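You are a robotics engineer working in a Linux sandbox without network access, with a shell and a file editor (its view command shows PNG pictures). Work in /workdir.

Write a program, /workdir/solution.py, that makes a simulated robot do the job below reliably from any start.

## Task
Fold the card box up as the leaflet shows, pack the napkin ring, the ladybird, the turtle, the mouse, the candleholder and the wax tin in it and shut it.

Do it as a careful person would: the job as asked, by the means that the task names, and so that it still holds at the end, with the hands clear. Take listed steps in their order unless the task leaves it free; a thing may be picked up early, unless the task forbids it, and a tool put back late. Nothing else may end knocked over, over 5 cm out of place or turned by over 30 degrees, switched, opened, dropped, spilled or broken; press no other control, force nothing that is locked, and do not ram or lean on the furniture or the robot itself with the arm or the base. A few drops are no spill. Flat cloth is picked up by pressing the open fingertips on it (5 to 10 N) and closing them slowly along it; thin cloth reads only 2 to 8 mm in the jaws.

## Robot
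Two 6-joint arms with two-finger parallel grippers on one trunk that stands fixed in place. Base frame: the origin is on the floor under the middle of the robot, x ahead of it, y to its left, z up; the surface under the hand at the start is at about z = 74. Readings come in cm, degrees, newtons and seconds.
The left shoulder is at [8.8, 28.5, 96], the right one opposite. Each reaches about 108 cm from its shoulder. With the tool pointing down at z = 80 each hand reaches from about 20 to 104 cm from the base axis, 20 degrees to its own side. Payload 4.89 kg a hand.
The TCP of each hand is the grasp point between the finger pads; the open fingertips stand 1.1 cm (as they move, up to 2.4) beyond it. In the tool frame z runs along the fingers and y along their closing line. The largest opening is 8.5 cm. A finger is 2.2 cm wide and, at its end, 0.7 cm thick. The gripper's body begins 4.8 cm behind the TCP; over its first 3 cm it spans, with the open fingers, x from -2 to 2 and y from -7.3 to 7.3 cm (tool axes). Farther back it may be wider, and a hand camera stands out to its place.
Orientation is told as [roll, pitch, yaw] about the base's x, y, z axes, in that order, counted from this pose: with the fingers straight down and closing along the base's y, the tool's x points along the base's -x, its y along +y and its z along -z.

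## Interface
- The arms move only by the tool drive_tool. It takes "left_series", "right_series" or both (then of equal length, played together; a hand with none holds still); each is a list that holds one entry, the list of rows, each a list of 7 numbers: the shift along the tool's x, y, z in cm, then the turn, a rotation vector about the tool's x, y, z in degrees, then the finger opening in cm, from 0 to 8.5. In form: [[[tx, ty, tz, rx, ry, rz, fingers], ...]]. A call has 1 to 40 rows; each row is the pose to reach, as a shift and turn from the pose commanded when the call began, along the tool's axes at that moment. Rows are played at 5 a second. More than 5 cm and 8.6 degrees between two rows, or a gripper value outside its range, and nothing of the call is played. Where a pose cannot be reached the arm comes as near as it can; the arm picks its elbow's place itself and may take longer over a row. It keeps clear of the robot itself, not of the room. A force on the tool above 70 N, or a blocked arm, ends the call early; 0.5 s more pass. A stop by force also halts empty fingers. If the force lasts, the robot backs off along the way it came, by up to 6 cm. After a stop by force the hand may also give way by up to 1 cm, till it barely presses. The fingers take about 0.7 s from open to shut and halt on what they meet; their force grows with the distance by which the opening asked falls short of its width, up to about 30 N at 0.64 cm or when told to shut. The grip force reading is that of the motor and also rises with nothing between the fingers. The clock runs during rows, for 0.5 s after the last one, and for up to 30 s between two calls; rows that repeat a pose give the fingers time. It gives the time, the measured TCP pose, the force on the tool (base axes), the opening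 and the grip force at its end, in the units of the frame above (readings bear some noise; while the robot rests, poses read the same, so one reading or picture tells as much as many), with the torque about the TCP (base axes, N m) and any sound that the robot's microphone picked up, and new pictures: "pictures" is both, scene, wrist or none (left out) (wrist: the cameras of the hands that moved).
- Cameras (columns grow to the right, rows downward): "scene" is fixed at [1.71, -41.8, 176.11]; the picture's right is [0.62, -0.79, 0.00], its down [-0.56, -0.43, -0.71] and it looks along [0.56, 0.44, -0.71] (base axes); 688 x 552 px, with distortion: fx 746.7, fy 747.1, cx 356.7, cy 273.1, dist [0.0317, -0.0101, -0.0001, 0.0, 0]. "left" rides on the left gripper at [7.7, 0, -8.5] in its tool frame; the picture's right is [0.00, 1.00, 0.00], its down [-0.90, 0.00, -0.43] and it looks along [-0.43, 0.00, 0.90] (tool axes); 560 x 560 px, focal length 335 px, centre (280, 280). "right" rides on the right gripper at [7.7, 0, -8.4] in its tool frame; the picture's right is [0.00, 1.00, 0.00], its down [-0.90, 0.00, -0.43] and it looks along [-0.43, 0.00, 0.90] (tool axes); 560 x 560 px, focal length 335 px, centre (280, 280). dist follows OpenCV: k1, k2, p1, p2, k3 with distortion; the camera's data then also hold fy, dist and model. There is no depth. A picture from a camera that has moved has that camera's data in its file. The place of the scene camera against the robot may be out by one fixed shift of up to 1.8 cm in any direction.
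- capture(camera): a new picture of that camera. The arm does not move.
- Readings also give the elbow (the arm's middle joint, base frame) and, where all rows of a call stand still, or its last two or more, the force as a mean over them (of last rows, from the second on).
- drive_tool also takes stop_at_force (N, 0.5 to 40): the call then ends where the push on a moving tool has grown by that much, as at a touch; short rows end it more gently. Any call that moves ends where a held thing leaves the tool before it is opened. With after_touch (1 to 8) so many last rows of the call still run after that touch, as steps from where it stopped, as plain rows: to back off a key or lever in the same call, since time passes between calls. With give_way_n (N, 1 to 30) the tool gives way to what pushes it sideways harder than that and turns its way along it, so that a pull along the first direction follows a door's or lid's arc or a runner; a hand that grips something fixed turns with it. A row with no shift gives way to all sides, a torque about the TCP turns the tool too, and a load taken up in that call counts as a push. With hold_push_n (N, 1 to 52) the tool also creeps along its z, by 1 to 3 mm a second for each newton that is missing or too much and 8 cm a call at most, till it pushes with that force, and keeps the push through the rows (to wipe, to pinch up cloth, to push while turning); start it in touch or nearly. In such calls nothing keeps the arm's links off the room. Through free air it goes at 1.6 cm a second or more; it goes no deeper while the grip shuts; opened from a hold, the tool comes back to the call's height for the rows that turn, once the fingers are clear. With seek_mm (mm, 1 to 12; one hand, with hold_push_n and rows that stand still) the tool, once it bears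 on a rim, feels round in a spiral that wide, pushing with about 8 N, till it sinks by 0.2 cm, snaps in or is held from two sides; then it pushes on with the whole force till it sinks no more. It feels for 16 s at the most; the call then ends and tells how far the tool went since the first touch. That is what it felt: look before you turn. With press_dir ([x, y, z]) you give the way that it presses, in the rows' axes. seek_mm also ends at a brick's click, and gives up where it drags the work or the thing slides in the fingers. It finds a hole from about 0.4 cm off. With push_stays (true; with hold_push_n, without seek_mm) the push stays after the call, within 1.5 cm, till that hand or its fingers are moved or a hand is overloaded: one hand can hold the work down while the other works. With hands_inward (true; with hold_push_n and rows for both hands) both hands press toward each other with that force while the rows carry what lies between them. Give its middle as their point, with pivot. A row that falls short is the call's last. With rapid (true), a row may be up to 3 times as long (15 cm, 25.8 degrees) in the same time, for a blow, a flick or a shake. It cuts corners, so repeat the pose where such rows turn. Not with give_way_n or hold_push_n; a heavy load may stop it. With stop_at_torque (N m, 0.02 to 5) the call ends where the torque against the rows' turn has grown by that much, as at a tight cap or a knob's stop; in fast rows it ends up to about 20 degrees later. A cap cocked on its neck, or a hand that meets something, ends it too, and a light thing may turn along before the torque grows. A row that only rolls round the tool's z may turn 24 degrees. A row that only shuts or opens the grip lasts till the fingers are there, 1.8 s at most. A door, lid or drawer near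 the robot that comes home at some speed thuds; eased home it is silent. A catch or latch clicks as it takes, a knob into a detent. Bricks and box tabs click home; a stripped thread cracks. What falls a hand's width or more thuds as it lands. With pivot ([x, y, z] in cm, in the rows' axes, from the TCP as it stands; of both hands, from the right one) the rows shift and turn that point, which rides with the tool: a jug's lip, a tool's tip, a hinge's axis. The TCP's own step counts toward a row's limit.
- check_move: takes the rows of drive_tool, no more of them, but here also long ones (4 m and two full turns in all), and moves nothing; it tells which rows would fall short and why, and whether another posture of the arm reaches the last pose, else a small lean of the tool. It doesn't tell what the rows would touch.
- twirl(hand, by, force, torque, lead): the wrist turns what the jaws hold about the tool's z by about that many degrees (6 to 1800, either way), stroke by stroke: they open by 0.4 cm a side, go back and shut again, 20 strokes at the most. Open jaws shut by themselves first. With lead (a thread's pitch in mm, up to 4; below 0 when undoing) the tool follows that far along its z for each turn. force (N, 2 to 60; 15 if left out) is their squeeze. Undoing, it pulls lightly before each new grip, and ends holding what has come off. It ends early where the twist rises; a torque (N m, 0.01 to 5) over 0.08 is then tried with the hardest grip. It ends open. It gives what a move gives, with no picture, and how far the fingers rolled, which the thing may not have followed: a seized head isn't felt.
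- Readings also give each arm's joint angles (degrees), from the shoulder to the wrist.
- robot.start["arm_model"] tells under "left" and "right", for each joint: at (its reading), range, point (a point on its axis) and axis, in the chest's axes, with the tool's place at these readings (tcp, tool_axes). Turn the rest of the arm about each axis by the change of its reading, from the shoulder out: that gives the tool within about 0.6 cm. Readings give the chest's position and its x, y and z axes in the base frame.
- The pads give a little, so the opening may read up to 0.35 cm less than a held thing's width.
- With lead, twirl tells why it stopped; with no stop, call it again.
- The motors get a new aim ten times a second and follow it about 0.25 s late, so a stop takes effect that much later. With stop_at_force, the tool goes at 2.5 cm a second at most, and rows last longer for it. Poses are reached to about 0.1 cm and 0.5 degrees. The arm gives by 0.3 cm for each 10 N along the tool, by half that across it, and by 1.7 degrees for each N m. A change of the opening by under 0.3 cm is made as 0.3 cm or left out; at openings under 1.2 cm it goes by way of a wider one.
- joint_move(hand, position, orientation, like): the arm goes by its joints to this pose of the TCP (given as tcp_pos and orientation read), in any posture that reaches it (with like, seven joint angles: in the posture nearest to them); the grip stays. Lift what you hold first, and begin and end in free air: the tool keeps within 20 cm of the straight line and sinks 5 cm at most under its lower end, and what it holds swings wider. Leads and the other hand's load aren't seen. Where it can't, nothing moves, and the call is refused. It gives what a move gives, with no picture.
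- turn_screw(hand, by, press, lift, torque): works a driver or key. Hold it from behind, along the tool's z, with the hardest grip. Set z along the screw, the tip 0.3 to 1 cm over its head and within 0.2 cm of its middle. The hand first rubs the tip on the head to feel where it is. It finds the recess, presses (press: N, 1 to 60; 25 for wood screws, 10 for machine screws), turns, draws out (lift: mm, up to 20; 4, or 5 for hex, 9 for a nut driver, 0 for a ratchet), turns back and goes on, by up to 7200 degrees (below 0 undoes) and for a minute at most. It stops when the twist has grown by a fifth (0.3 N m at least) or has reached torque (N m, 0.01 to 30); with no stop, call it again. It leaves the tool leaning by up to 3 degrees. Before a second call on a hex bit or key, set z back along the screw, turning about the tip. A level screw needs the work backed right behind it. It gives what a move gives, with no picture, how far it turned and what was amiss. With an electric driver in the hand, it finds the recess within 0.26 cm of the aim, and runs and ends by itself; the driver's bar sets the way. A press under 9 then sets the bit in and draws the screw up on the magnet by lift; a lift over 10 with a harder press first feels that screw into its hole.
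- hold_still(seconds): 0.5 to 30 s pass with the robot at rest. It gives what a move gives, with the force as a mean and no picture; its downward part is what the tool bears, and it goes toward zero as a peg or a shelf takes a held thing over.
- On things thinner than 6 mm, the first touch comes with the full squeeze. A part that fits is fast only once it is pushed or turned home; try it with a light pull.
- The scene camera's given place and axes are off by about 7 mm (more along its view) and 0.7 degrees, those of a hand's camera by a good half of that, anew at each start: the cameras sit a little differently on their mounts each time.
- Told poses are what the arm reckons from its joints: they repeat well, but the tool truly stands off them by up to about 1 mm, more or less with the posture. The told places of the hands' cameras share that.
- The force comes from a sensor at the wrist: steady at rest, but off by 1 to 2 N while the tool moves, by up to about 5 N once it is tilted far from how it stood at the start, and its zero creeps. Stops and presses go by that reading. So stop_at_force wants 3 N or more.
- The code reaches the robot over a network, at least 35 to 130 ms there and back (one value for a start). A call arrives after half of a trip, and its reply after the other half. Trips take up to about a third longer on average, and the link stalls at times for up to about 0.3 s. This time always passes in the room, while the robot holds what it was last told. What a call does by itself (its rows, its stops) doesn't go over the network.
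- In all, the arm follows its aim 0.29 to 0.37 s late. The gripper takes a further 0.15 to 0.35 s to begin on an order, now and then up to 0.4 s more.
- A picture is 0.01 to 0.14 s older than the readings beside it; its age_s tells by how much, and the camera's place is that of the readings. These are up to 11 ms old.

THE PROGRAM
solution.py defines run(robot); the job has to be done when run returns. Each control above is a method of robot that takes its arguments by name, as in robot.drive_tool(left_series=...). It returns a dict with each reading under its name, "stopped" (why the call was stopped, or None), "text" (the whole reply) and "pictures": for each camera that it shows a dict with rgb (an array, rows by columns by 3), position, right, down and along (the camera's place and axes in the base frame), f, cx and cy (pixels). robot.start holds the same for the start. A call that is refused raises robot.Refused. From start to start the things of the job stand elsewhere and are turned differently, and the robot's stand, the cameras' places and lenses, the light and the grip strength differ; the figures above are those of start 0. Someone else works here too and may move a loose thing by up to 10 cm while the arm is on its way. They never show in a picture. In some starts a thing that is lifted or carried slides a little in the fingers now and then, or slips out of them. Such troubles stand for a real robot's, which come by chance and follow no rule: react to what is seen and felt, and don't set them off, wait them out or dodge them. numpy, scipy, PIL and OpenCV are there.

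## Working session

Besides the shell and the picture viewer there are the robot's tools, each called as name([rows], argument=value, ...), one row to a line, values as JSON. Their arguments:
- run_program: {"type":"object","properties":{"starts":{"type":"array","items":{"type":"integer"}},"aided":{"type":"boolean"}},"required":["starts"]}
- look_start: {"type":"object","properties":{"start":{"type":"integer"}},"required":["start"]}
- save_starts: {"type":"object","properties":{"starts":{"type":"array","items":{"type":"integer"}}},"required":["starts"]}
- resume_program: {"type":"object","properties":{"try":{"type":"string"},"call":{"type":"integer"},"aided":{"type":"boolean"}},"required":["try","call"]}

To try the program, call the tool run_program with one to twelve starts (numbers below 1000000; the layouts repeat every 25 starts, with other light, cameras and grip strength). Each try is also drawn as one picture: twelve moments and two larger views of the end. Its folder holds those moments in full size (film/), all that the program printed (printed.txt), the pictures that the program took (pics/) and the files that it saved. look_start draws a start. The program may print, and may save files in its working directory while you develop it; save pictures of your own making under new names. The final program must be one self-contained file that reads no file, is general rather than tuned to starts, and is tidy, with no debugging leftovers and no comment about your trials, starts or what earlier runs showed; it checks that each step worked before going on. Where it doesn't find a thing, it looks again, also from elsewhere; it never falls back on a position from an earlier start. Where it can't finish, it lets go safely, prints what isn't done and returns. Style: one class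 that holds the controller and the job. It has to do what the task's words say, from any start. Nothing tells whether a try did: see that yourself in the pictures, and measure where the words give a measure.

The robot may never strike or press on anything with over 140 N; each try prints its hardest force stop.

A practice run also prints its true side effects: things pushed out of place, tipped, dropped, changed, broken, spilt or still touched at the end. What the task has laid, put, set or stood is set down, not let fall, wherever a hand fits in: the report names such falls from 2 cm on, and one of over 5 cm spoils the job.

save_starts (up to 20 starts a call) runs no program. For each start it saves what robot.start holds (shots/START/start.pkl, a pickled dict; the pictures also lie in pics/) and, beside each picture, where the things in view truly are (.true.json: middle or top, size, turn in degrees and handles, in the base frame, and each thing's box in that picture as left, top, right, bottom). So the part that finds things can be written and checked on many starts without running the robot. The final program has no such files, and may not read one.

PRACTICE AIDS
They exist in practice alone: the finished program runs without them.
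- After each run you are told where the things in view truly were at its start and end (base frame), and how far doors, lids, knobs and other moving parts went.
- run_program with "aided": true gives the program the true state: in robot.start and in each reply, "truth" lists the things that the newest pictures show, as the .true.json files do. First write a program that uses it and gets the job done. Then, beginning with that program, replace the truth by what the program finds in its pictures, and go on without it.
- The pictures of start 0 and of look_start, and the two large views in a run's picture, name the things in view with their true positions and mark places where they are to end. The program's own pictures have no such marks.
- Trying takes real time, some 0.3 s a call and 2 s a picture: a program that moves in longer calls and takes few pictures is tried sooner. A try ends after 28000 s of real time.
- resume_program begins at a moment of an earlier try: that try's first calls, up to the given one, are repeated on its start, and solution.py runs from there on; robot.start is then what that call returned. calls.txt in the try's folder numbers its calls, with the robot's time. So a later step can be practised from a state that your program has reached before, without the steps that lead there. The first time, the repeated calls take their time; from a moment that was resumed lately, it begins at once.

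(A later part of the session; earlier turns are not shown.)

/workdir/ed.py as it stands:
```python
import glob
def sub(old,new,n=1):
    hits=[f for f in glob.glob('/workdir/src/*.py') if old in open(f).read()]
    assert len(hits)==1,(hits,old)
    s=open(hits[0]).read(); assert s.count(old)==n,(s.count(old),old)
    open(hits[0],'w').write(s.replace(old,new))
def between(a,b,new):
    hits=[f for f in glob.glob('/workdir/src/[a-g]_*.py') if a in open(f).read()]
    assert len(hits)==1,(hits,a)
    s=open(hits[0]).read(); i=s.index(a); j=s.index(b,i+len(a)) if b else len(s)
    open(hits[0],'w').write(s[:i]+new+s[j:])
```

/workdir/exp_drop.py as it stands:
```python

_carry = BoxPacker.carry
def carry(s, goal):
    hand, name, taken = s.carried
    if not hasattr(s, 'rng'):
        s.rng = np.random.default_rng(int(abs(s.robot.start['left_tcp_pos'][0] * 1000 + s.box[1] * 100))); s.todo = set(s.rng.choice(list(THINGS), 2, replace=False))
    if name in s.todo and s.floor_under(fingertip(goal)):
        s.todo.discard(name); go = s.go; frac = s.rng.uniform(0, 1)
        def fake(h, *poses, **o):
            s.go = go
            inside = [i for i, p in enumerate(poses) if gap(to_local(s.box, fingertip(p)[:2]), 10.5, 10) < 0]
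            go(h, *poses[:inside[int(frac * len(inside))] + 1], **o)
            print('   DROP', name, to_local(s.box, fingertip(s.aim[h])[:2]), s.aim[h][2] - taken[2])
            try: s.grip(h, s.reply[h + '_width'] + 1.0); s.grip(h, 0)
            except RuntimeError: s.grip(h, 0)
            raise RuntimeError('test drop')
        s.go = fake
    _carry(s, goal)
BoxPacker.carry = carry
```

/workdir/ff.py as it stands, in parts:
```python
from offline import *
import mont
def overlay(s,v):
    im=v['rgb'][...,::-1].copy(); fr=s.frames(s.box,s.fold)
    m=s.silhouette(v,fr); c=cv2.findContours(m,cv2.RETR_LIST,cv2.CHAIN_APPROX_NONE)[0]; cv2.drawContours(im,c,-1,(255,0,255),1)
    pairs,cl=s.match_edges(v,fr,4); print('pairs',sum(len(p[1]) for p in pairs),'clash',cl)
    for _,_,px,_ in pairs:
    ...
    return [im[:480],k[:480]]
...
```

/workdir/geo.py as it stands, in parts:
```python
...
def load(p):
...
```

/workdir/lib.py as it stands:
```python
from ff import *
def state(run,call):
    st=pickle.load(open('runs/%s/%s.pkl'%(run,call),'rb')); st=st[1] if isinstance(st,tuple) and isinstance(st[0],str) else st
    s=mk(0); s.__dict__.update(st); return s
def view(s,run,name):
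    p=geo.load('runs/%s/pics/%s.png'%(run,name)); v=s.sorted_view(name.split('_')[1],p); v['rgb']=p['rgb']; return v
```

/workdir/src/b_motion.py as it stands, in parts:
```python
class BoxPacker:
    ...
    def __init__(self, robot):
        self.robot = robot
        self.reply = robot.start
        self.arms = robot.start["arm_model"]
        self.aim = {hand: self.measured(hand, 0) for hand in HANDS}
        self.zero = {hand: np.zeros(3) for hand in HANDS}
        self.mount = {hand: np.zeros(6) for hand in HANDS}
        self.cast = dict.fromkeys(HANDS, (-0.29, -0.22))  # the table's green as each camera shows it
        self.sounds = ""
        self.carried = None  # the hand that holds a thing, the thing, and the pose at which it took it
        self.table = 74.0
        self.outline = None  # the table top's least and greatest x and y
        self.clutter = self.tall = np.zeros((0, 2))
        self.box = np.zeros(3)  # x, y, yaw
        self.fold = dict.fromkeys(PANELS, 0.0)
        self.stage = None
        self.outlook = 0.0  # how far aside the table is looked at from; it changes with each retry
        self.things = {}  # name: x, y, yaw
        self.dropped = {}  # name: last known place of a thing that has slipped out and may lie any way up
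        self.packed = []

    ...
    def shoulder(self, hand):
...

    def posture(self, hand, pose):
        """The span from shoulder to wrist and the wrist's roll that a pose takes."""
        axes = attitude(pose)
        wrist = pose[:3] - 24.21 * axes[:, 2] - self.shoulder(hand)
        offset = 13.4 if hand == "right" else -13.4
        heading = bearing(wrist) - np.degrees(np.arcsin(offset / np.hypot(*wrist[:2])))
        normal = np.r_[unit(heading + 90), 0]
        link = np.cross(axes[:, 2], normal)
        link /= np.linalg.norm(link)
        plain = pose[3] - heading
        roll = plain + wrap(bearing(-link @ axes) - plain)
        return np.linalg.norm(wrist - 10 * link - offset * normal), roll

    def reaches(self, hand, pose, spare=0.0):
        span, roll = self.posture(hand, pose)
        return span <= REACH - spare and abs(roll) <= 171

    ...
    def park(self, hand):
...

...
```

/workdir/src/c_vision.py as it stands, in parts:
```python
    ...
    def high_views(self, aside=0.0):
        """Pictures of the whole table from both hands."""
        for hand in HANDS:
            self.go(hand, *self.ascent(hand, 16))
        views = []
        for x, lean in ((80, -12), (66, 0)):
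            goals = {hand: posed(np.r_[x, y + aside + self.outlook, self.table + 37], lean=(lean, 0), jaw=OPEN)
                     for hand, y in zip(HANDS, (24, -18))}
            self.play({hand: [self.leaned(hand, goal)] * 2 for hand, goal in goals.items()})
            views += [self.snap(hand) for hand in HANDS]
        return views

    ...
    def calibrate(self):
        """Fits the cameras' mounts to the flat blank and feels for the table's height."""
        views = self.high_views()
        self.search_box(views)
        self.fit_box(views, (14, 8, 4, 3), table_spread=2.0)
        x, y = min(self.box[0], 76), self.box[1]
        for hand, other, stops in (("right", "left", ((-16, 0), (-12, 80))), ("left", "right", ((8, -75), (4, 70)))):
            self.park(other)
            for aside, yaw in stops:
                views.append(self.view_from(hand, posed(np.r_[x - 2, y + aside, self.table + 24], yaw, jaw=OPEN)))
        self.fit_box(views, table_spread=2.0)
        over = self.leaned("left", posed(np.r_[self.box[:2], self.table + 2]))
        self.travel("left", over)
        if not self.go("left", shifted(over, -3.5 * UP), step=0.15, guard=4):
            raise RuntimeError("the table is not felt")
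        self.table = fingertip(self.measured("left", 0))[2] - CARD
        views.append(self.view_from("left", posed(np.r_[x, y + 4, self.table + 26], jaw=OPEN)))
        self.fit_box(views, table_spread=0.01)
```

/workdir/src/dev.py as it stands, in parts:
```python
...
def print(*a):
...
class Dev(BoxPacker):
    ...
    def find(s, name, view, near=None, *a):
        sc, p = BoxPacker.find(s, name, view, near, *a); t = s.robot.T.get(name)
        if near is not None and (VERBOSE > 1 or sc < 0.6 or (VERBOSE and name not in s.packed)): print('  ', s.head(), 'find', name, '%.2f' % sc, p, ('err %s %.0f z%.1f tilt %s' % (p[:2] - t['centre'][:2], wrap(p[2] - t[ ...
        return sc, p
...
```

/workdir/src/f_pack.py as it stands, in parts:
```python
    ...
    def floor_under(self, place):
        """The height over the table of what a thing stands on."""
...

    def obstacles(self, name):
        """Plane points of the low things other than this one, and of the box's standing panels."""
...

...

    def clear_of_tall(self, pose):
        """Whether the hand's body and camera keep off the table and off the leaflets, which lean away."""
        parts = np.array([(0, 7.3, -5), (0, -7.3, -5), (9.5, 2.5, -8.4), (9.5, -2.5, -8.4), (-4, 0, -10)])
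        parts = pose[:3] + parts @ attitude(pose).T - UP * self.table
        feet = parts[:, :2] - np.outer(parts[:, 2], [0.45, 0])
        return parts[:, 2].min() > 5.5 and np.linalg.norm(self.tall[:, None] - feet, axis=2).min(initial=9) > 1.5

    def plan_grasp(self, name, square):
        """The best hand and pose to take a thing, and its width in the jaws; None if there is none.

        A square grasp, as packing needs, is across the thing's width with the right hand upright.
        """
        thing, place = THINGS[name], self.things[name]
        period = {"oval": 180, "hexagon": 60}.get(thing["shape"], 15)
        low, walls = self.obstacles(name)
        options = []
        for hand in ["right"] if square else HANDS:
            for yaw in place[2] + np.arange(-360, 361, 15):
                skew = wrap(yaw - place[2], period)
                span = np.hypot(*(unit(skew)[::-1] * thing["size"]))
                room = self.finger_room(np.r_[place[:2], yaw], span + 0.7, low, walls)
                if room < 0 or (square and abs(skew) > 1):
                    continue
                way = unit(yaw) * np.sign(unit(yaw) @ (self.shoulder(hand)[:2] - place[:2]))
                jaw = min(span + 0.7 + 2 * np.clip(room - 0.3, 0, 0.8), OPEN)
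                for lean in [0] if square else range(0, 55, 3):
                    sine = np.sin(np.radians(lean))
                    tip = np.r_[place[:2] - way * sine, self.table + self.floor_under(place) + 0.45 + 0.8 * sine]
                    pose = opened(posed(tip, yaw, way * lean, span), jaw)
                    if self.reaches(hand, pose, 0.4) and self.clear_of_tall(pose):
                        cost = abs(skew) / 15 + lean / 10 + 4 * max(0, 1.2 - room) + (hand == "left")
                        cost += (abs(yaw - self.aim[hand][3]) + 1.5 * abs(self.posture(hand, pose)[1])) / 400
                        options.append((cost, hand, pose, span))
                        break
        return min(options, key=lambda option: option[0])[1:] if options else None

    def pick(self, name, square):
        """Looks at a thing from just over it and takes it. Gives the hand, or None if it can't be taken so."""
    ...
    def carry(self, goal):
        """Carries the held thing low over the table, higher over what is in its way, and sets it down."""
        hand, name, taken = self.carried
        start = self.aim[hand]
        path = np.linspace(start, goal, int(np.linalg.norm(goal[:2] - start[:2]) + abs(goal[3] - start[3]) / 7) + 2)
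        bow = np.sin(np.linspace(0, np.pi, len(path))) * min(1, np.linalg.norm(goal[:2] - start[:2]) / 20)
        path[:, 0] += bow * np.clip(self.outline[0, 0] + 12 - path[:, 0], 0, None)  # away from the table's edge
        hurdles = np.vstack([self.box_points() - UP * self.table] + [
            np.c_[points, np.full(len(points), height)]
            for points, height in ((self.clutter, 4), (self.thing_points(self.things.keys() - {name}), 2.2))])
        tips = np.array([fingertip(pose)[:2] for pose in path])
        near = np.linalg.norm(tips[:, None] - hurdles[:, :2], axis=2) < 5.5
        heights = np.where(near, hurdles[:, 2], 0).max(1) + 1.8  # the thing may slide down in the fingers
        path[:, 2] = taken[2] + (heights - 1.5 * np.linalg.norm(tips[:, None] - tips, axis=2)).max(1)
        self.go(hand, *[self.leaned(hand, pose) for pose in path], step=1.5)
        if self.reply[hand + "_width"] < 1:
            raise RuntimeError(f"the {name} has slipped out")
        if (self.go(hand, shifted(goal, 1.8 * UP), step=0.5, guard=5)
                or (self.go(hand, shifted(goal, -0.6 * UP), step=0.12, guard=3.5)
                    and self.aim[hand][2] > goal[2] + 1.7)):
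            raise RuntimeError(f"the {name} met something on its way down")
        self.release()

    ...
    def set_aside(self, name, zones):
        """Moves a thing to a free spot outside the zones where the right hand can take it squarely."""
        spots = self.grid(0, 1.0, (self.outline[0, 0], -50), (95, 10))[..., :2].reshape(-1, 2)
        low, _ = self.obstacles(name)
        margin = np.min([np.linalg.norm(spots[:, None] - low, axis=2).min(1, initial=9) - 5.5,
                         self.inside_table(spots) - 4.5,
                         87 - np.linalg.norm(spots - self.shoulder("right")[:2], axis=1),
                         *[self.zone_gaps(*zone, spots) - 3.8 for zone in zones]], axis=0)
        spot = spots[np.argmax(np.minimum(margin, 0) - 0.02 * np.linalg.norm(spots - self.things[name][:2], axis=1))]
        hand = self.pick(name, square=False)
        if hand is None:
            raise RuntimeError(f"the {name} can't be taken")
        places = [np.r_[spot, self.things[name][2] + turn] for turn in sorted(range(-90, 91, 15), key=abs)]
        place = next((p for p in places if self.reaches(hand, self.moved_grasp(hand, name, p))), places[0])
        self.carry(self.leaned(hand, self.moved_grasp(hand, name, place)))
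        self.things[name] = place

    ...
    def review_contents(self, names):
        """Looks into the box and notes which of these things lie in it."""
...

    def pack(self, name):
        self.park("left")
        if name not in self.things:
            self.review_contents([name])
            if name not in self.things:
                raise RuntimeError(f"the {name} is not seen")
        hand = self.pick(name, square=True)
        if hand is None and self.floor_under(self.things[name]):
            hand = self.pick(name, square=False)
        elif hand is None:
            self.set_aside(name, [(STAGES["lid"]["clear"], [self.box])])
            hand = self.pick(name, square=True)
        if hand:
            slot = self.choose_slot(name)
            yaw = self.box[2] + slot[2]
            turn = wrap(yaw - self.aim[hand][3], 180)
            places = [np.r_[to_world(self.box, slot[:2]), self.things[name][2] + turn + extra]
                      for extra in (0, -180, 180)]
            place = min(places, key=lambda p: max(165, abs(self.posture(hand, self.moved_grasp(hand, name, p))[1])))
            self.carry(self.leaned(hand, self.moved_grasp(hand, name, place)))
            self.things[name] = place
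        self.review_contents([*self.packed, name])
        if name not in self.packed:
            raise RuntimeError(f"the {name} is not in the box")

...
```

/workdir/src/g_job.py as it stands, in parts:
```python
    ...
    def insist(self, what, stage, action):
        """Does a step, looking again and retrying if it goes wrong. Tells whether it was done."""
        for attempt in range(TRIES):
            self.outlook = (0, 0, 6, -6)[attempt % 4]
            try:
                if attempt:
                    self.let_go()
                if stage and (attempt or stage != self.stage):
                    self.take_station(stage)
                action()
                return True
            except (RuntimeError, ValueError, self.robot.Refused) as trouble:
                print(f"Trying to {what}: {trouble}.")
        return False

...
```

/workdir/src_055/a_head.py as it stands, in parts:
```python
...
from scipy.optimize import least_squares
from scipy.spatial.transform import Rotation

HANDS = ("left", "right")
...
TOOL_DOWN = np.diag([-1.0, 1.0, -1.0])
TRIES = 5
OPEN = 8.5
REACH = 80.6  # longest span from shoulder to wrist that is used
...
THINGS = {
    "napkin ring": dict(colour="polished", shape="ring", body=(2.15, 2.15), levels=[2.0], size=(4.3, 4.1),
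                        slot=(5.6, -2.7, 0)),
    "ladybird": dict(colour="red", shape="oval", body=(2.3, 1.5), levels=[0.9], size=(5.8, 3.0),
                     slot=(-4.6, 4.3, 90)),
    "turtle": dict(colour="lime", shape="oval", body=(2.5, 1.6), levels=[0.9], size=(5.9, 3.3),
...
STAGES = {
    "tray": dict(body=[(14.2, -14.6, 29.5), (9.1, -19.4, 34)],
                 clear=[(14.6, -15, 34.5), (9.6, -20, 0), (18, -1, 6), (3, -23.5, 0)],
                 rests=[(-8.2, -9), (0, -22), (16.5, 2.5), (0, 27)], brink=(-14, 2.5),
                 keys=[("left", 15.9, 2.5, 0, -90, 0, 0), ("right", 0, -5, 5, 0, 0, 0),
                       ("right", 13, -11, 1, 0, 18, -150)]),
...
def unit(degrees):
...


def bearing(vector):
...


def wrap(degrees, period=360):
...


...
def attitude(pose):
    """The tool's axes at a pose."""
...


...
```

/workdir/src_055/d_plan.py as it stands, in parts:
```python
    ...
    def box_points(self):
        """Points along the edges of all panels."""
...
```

View /workdir/runs/056_start87/film/08_763s.png

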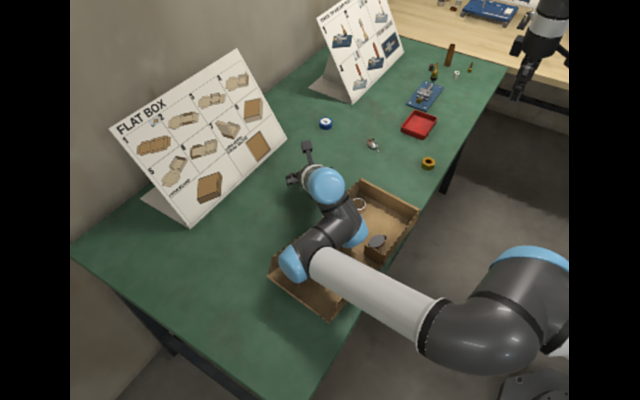

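```bash
cd /workdir
cat > e1.py <<'EOF'
from ed import *
between('''    def posture(self, hand, pose):''','''    def reaches(''','''    def wrist(self, hand, pose):
        """The wrist's joints, from the tool to the forearm, and its roll at a pose."""
        axes = attitude(pose)
        last = pose[:3] - 24.21 * axes[:, 2]
        way = (last - self.shoulder(hand))[:2]
        offset = 13.4 if hand == "right" else -13.4
        heading = bearing(way) - np.degrees(np.arcsin(offset / np.linalg.norm(way)))
        normal = np.r_[unit(heading + 90), 0]
        link = np.cross(axes[:, 2], normal)
        link /= np.linalg.norm(link)
        plain = pose[3] - heading
        return [last, last - 10 * link, last - 10 * link - offset * normal], plain + wrap(bearing(-link @ axes) - plain)

    def posture(self, hand, pose):
        """The span from shoulder to forearm's end and the wrist's roll that a pose takes."""
        joints, roll = self.wrist(hand, pose)
        return np.linalg.norm(joints[-1] - self.shoulder(hand)), roll

''')
between('''    def clear_of_tall(self, pose):''','''    def plan_grasp(''','''    def arm_fits(self, hand, pose, panels):
        """Whether a pose is reached with hand, camera and wrist off the table, the panels and the leaflets."""
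        parts = np.array([(0, 7.3, -5), (0, -7.3, -5), (9.5, 2.5, -8.4), (9.5, -2.5, -8.4), (-4, 0, -10)])
        parts = pose[:3] + parts @ attitude(pose).T
        heights = parts[:, 2] - self.table
        feet = parts[:, :2] - np.outer(heights, [0.45, 0])  # the leaflets lean away from the robot
        return (self.reaches(hand, pose, 0.4) and heights.min() > 5.5
                and cdist(self.tall, feet).min(initial=9) > 1.5 and cdist(panels, parts).min() > 1.2
                and cdist(panels, self.wrist(hand, pose)[0]).min() > 8)

''')
sub('''from scipy.spatial.transform import Rotation
''','''from scipy.spatial.distance import cdist
from scipy.spatial.transform import Rotation
''')
sub('''        low, walls = self.obstacles(name)
        options = []
''','''        low, walls = self.obstacles(name)
        panels = self.box_points()
        squeeze = 0.6 if self.floor_under(place) else 0  # things in the box may be nudged a little
        options = []
''')
sub('''                if room < 0 or (square and abs(skew) > 1):''','''                if room < -squeeze or (square and abs(skew) > 1):''')
sub('''                    if self.reaches(hand, pose, 0.4) and self.clear_of_tall(pose):''','''                    if self.arm_fits(hand, pose, panels):''')
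sub("np.linalg.norm(tips[:, None] - hurdles[:, :2], axis=2) < 5.5","cdist(tips, hurdles[:, :2]) < 5.5")
sub("np.linalg.norm(tips[:, None] - tips, axis=2)","cdist(tips, tips)")
sub("np.linalg.norm(spots[:, None] - low, axis=2).min(1, initial=9)","cdist(spots, low).min(1, initial=9)")
EOF
python3 e1.py; cat > t5.py <<'EOF'
from lib import *
import glob,re,time
for run in sorted(glob.glob('runs/05[056]_*')):
    run=run[5:]
    sts=sorted(glob.glob('runs/%s/state*.pkl'%run),key=lambda f:int(re.findall(r'state(\d+)',f)[0]))
    st=[f for f in sts if pickle.load(open(f,'rb'))[0]=='pack the napkin ring']
    if not st: continue
    s=state(run,st[0].split('/')[-1][:-4]); out=[]; t0=time.time()
    for n in THINGS:
        if n in s.things:
            if not s.plan_grasp(n,True):
                x=s.plan_grasp(n,False); out.append('%s(%.0f,%.0f) %s'%(n[0],*s.things[n][:2],x and '%s yaw%.0f lean%.0f skew%.0f'%(x[0][0],x[1][3],np.hypot(*x[1][4:6]),wrap(x[1][3]-s.things[n][2],180) if THINGS[n]['shape']=='oval' else 0)))
            del s.things[n]
    if out: print(run,s.box[:2].round(),'; '.join(out),'%.0fs'%(time.time()-t0))
EOF
python3 t5.py; grep "picked turtle" runs/050_start37/log.txt
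```

```text
050_start29 [69.  9.] m(98,-22) r yaw60 lean12 skew0 0s
050_start32 [69. 16.] t(97,-20) r yaw60 lean9 skew0; m(96,-10) r yaw-30 lean21 skew15 1s
050_start36 [74. 10.] l(102,-22) r yaw-15 lean21 skew0; t(100,-31) r yaw0 lean9 skew0 1s
050_start37 [78.  5.] t(103,-0) r yaw-150 lean45 skew75; w(110,-24) r yaw-165 lean48 skew0 1s
050_start38 [71. 11.] m(100,-25) r yaw15 lean12 skew0; w(95,-16) r yaw0 lean6 skew0 1s
050_start39 [70. 16.] m(99,-27) r yaw15 lean9 skew0 0s
050_start40 [69. 14.] l(90,-7) r yaw-15 lean3 skew0; t(96,5) r yaw-120 lean33 skew0 1s
050_start42 [74. 10.] n(100,-24) r yaw0 lean12 skew0; t(90,-1) r yaw90 lean15 skew0; c(97,-6) r yaw15 lean18 skew0 1s
050_start43 [73. 10.] t(96,-4) r yaw60 lean21 skew0; m(94,-14) r yaw90 lean15 skew0 1s
055_start48 [69. 10.] t(97,-27) r yaw-60 lean6 skew0 0s
055_start49 [73. 10.] n(103,-27) r yaw0 lean18 skew0; l(94,-14) r yaw15 lean3 skew0 1s
055_start50 [69. 13.] l(99,-4) r yaw15 lean24 skew0 0s
055_start52 [69. 12.] t(95,-20) r yaw45 lean3 skew0; c(98,-5) r yaw15 lean21 skew0 1s
055_start55 [69. 10.] n(93,-10) r yaw0 lean6 skew0; l(90,-2) r yaw-30 lean9 skew0; t(97,1) r yaw-120 lean30 skew-30 1s
055_start56 [69. 10.] w(97,-24) r yaw0 lean6 skew0 0s
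055_start59 [69. 16.] c(96,-4) r yaw45 lean18 skew0 0s
055_start66 [69. 10.] n(97,-8) r yaw0 lean15 skew0 0s
055_start69 [69. 10.] m(102,-18) r yaw0 lean21 skew0 0s
056_start70 [69. 10.] n(96,-23) r yaw0 lean3 skew0; c(100,-31) r yaw-30 lean12 skew0 1s
056_start73 [69. 10.] t(97,-27) r yaw-60 lean6 skew0 0s
056_start82 [69. 16.] t(97,-20) r yaw60 lean9 skew0; m(97,-10) r yaw-30 lean21 skew30 1s
056_start87 [78.  5.] t(103,-0) r yaw-150 lean45 skew75; w(110,-24) r yaw-165 lean48 skew0 1s
   #344 t744 picked turtle left any [101.97  -0.2   76.58 153.   -40.1   20.43   0.  ] w 3.35
   #357 t778 picked turtle right sq [ 87.   -10.9   76.69 -57.    -0.     0.     0.  ] w 3.28
```

```bash
cd /workdir && grep -h "picked turtle.* any" runs/050_start40/log.txt runs/055_start55/log.txt; cat > e1.py <<'EOF'
from ed import *
between('''    def pack(self, name):''','''        if hand:
''','''    def pack(self, name):
        """Sets a thing down in its slot. One that has fallen into the box is taken up again for that."""
        self.park("left")
        if name not in self.things or self.floor_under(self.things[name]):
            self.review_contents([*self.packed, name])
        if name not in self.things:
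            raise RuntimeError(f"the {name} is not seen")
        if name in self.packed and self.attempt > 3:
            return
        hand = self.pick(name, square=True)
        if hand is None and self.floor_under(self.things[name]):
            hand = self.pick(name, square=False)
        elif hand is None:
            self.set_aside(name, [(STAGES["lid"]["clear"], [self.box])])
            hand = self.pick(name, square=True)
''')
sub('''        self.outlook = 0.0  # how far aside the table is looked at from; it changes with each retry
''','''        self.attempt = 0  # how often the present step has gone wrong
''')
sub('''        for attempt in range(TRIES):
            self.outlook = (0, 0, 6, -6)[attempt % 4]
            try:
''','''        for attempt in range(TRIES):
            self.attempt = attempt
            try:
''')
sub('''        views = []
        for x, lean in ((80, -12), (66, 0)):
''','''        views = []
        aside += (0, 0, 6, -6)[self.attempt % 4]
        for x, lean in ((80, -12), (66, 0)):
''')
sub("y + aside + self.outlook,","y + aside,")
sub('''        """Pictures of the whole table from both hands."""''','''        """Pictures of the whole table from both hands; from other places if a step keeps going wrong."""''')
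sub("TRIES = 5\nOPEN","TRIES = 6\nOPEN")
sub('''        for hand in ["right"] if square else HANDS:''','''        for hand in ["right"] if square or squeeze else HANDS:''')
EOF
python3 e1.py; sed -i 's/TRIES:-5/TRIES:-6/' mk; sed -i 's/(VERBOSE and name not in s.packed)/(VERBOSE and (name not in s.packed or name in s.dropped))/' src/dev.py; ./mk dev 1 "pack the mouse" 056_start87 341
```

```text
   #344 t729 picked turtle right any [  95.51    4.54   76.72 -117.    -16.34  -32.08    0.  ] w 3.28
   #380 t776 picked turtle right any [  96.63    0.64   76.59 -120.    -16.5   -28.58    0.  ] w 3.53
1490 solution.py
```

resume_program(try="056_start87", call=341, aided=true)

```text
start 87: the program ran to its end; ended at 827 s after 35 calls; force stops 0; side effects: none; picture: runs/059_start87/film.png
truly, at the start (base frame, cm): card box middle [80.4, 9.1, 74.1], turned -1.0 degrees; napkin ring middle [84.5, -16.4, 75.0], turned 4.0 degrees; card box inside top [80.4, 9.3, 74.3], turned -1.0 degrees; ladybird middle [82.9, -24.9, 74.9], turned -73.0 degrees; turtle middle [103.0, -0.7, 74.9], turned -39.0 degrees; mouse middle [92.3, -23.2, 75.0], turned 148.0 degrees; candleholder middle [74.4, -24.1, 75.0], turned 23.0 degrees; wax tin middle [110.3, -23.8, 74.9], turned -23.0 degrees; card box left side middle [68.8, 9.3, 74.1], turned to -0.0 degrees (shut 90.0, open 0.0); card box left back ear middle [69.0, 20.3, 74.1], turned to 0.0 degrees (shut 90.0, open 0.0); card box left front ear middle [68.7, -2.0, 74.1], turned to -0.0 degrees (shut 90.0, open 0.0); card box left lid wing middle [70.1, 31.2, 74.1], turned to 0.0 degrees (shut 90.0, open 0.0); card box back wall middle [80.5, 20.2, 74.1], turned to -0.0 degrees (shut 90.0, open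 0.0); card box front wall middle [80.2, -2.0, 74.1], turned to -0.0 degrees (shut 90.0, open 0.0); tray middle [84.0, -39.5, 75.2], turned -90.0 degrees; card box wall top middle [80.2, -4.7, 74.1], turned to -0.0 degrees (shut 90.0, open 0.0)
truly, at the end (base frame, cm): card box middle [78.6, 4.8, 74.1], turned 0.0 degrees; napkin ring middle [84.2, 2.0, 75.3], turned 4.0 degrees; card box inside top [78.6, 5.0, 74.3], turned 0.0 degrees; ladybird middle [73.8, 8.7, 75.3], turned -111.0 degrees; turtle middle [79.3, 8.2, 75.2], turned -92.0 degrees; mouse middle [92.3, -23.2, 75.0], turned 148.0 degrees; candleholder middle [74.4, -24.1, 75.0], turned 23.0 degrees; wax tin middle [110.3, -23.8, 74.9], turned -23.0 degrees; card box lid flap middle [78.6, 32.9, 84.7], turned to 58.9 degrees (shut 90.0, open 0.0); tray middle [84.0, -39.5, 75.2], turned -90.0 degrees; card box left lid wing middle [70.0, 24.8, 81.2], turned to 91.8 degrees (shut 90.0, open 0.0); card box lid middle [78.6, 25.3, 79.4], turned to 2.4 degrees (shut 90.0, open 0.0); card box left front ear middle [72.3, -3.5, 76.6], turned to 89.6 degrees (shut 90.0, open 0.0); card box wall top middle [78.5, -3.6, 79.0], turned to 82.1 degrees (shut 90.0, open 0.0); card box front wall middle [78.5, -3.9, 76.6], turned to 89.5 degrees (shut 90.0, open 0.0); card box inner wall middle [78.5, -3.2, 76.7], turned to 96.9 degrees (shut 90.0, open 0.0)
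truly, parts that move: card box left side turns from 90 (shut) to 0 (open) degrees: -0 at the start, -1 to 159.1 on the way, 89.8 at the end; card box left back ear turns from 90 (shut) to 0 (open) degrees: 0 at the start, -72.8 to 161.1 on the way, 91.6 at the end; card box left front ear turns from 90 (shut) to 0 (open) degrees: -0 at the start, -72.8 to 157.6 on the way, 89.6 at the end; card box left lid wing turns from 90 (shut) to 0 (open) degrees: 0 at the start, 0 to 158 on the way, 91.8 at the end; card box back wall turns from 90 (shut) to 0 (open) degrees: -0 at the start, -0.2 to 22.4 on the way, 22.3 at the end; card box front wall turns from 90 (shut) to 0 (open) degrees: -0 at the start, -0.1 to 90.5 on the way, 89.5 at the end; card box wall top turns from 90 (shut) to 0 (open) degrees: -0 at the start, -0.3 to 98 on the way, 82.1 at the end; card box lid turns from 90 (shut) to 0 (open) degrees: 0 at the start, -0.2 to 15.5 on the way, 2.4 at the end
```

```bash
cd /workdir && ./L 150 | head -50
```

```text
/workdir/runs/059_start87
#341 t740 pack the turtle
   #345 t750 find turtle 0.87 [102.95  -0.5  144.  ] err [-0.05  0.2 ] 3 z74.9 tilt 0
   #348 t758 picked turtle right any [ 102.43   -0.92   76.23 -141.    -37.3   -30.21    0.  ] w 5.52
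   #351 t770 release [  9.47 -15.13   0.02] [-140.84  -37.11  -30.12] w 5.52 F [0.4, 1.2, 2.4]
   #356 t781 find turtle 0.91 [ 86.7 -11.  144. ] err [-0.2  0.1] 1 z74.9 tilt 0
   #359 t789 picked turtle right sq [ 86.7  -11.    76.62 -36.    -0.     0.     0.  ] w 3.28
   #362 t802 release [0.83 3.63 0.35] [-90.2  -0.   -0. ] w 3.28 F [0.8, 0.2, 0.9]
   #367 t811 fit [78.49  4.84 -0.28]   err [-0.11  0.04 -0.28] | FW=90 IW=97 LFE=90 LS=90 RBE=86 RFE=90 RS=90 WT=82
   #367 t811 find ladybird 0.67 [73.78  9.15 68.86] err [-0.02  0.45] -0 z75.3 tilt 170
   #367 t811 find turtle 0.94 [79.29  8.54 87.  ] err [-0.01  0.34] -1 z75.2 tilt 0
The box is packed and shut.
#376 t827 real 46 err [-0.11  0.04 -0.28] | LLW=92 lid=2 LF=59
```

```bash
cd /workdir && ls && wc -l src/*.py
```

```text
L
S
__pycache__
base.py
base_proven.py
col.py
crops.py
e1.py
ed.py
exp1.py
exp_drop.py
exp_lid.py
ff.py
fitc.py
geo.py
items.py
kin.py
lib.py
mk
mont.py
off2.py
off3.py
offline.py
pics
reach.py
res.pkl
runs
shots
solution.py
src
src_055
start0
stats.py
t1.py
t2.py
t3.py
t4.py
t5.py
v
vis.py
  165 src/a_head.py
  199 src/b_motion.py
  330 src/c_vision.py
  136 src/d_plan.py
   86 src/dev.py
  291 src/e_fold.py
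  209 src/f_pack.py
   69 src/g_job.py
 1485 total
```

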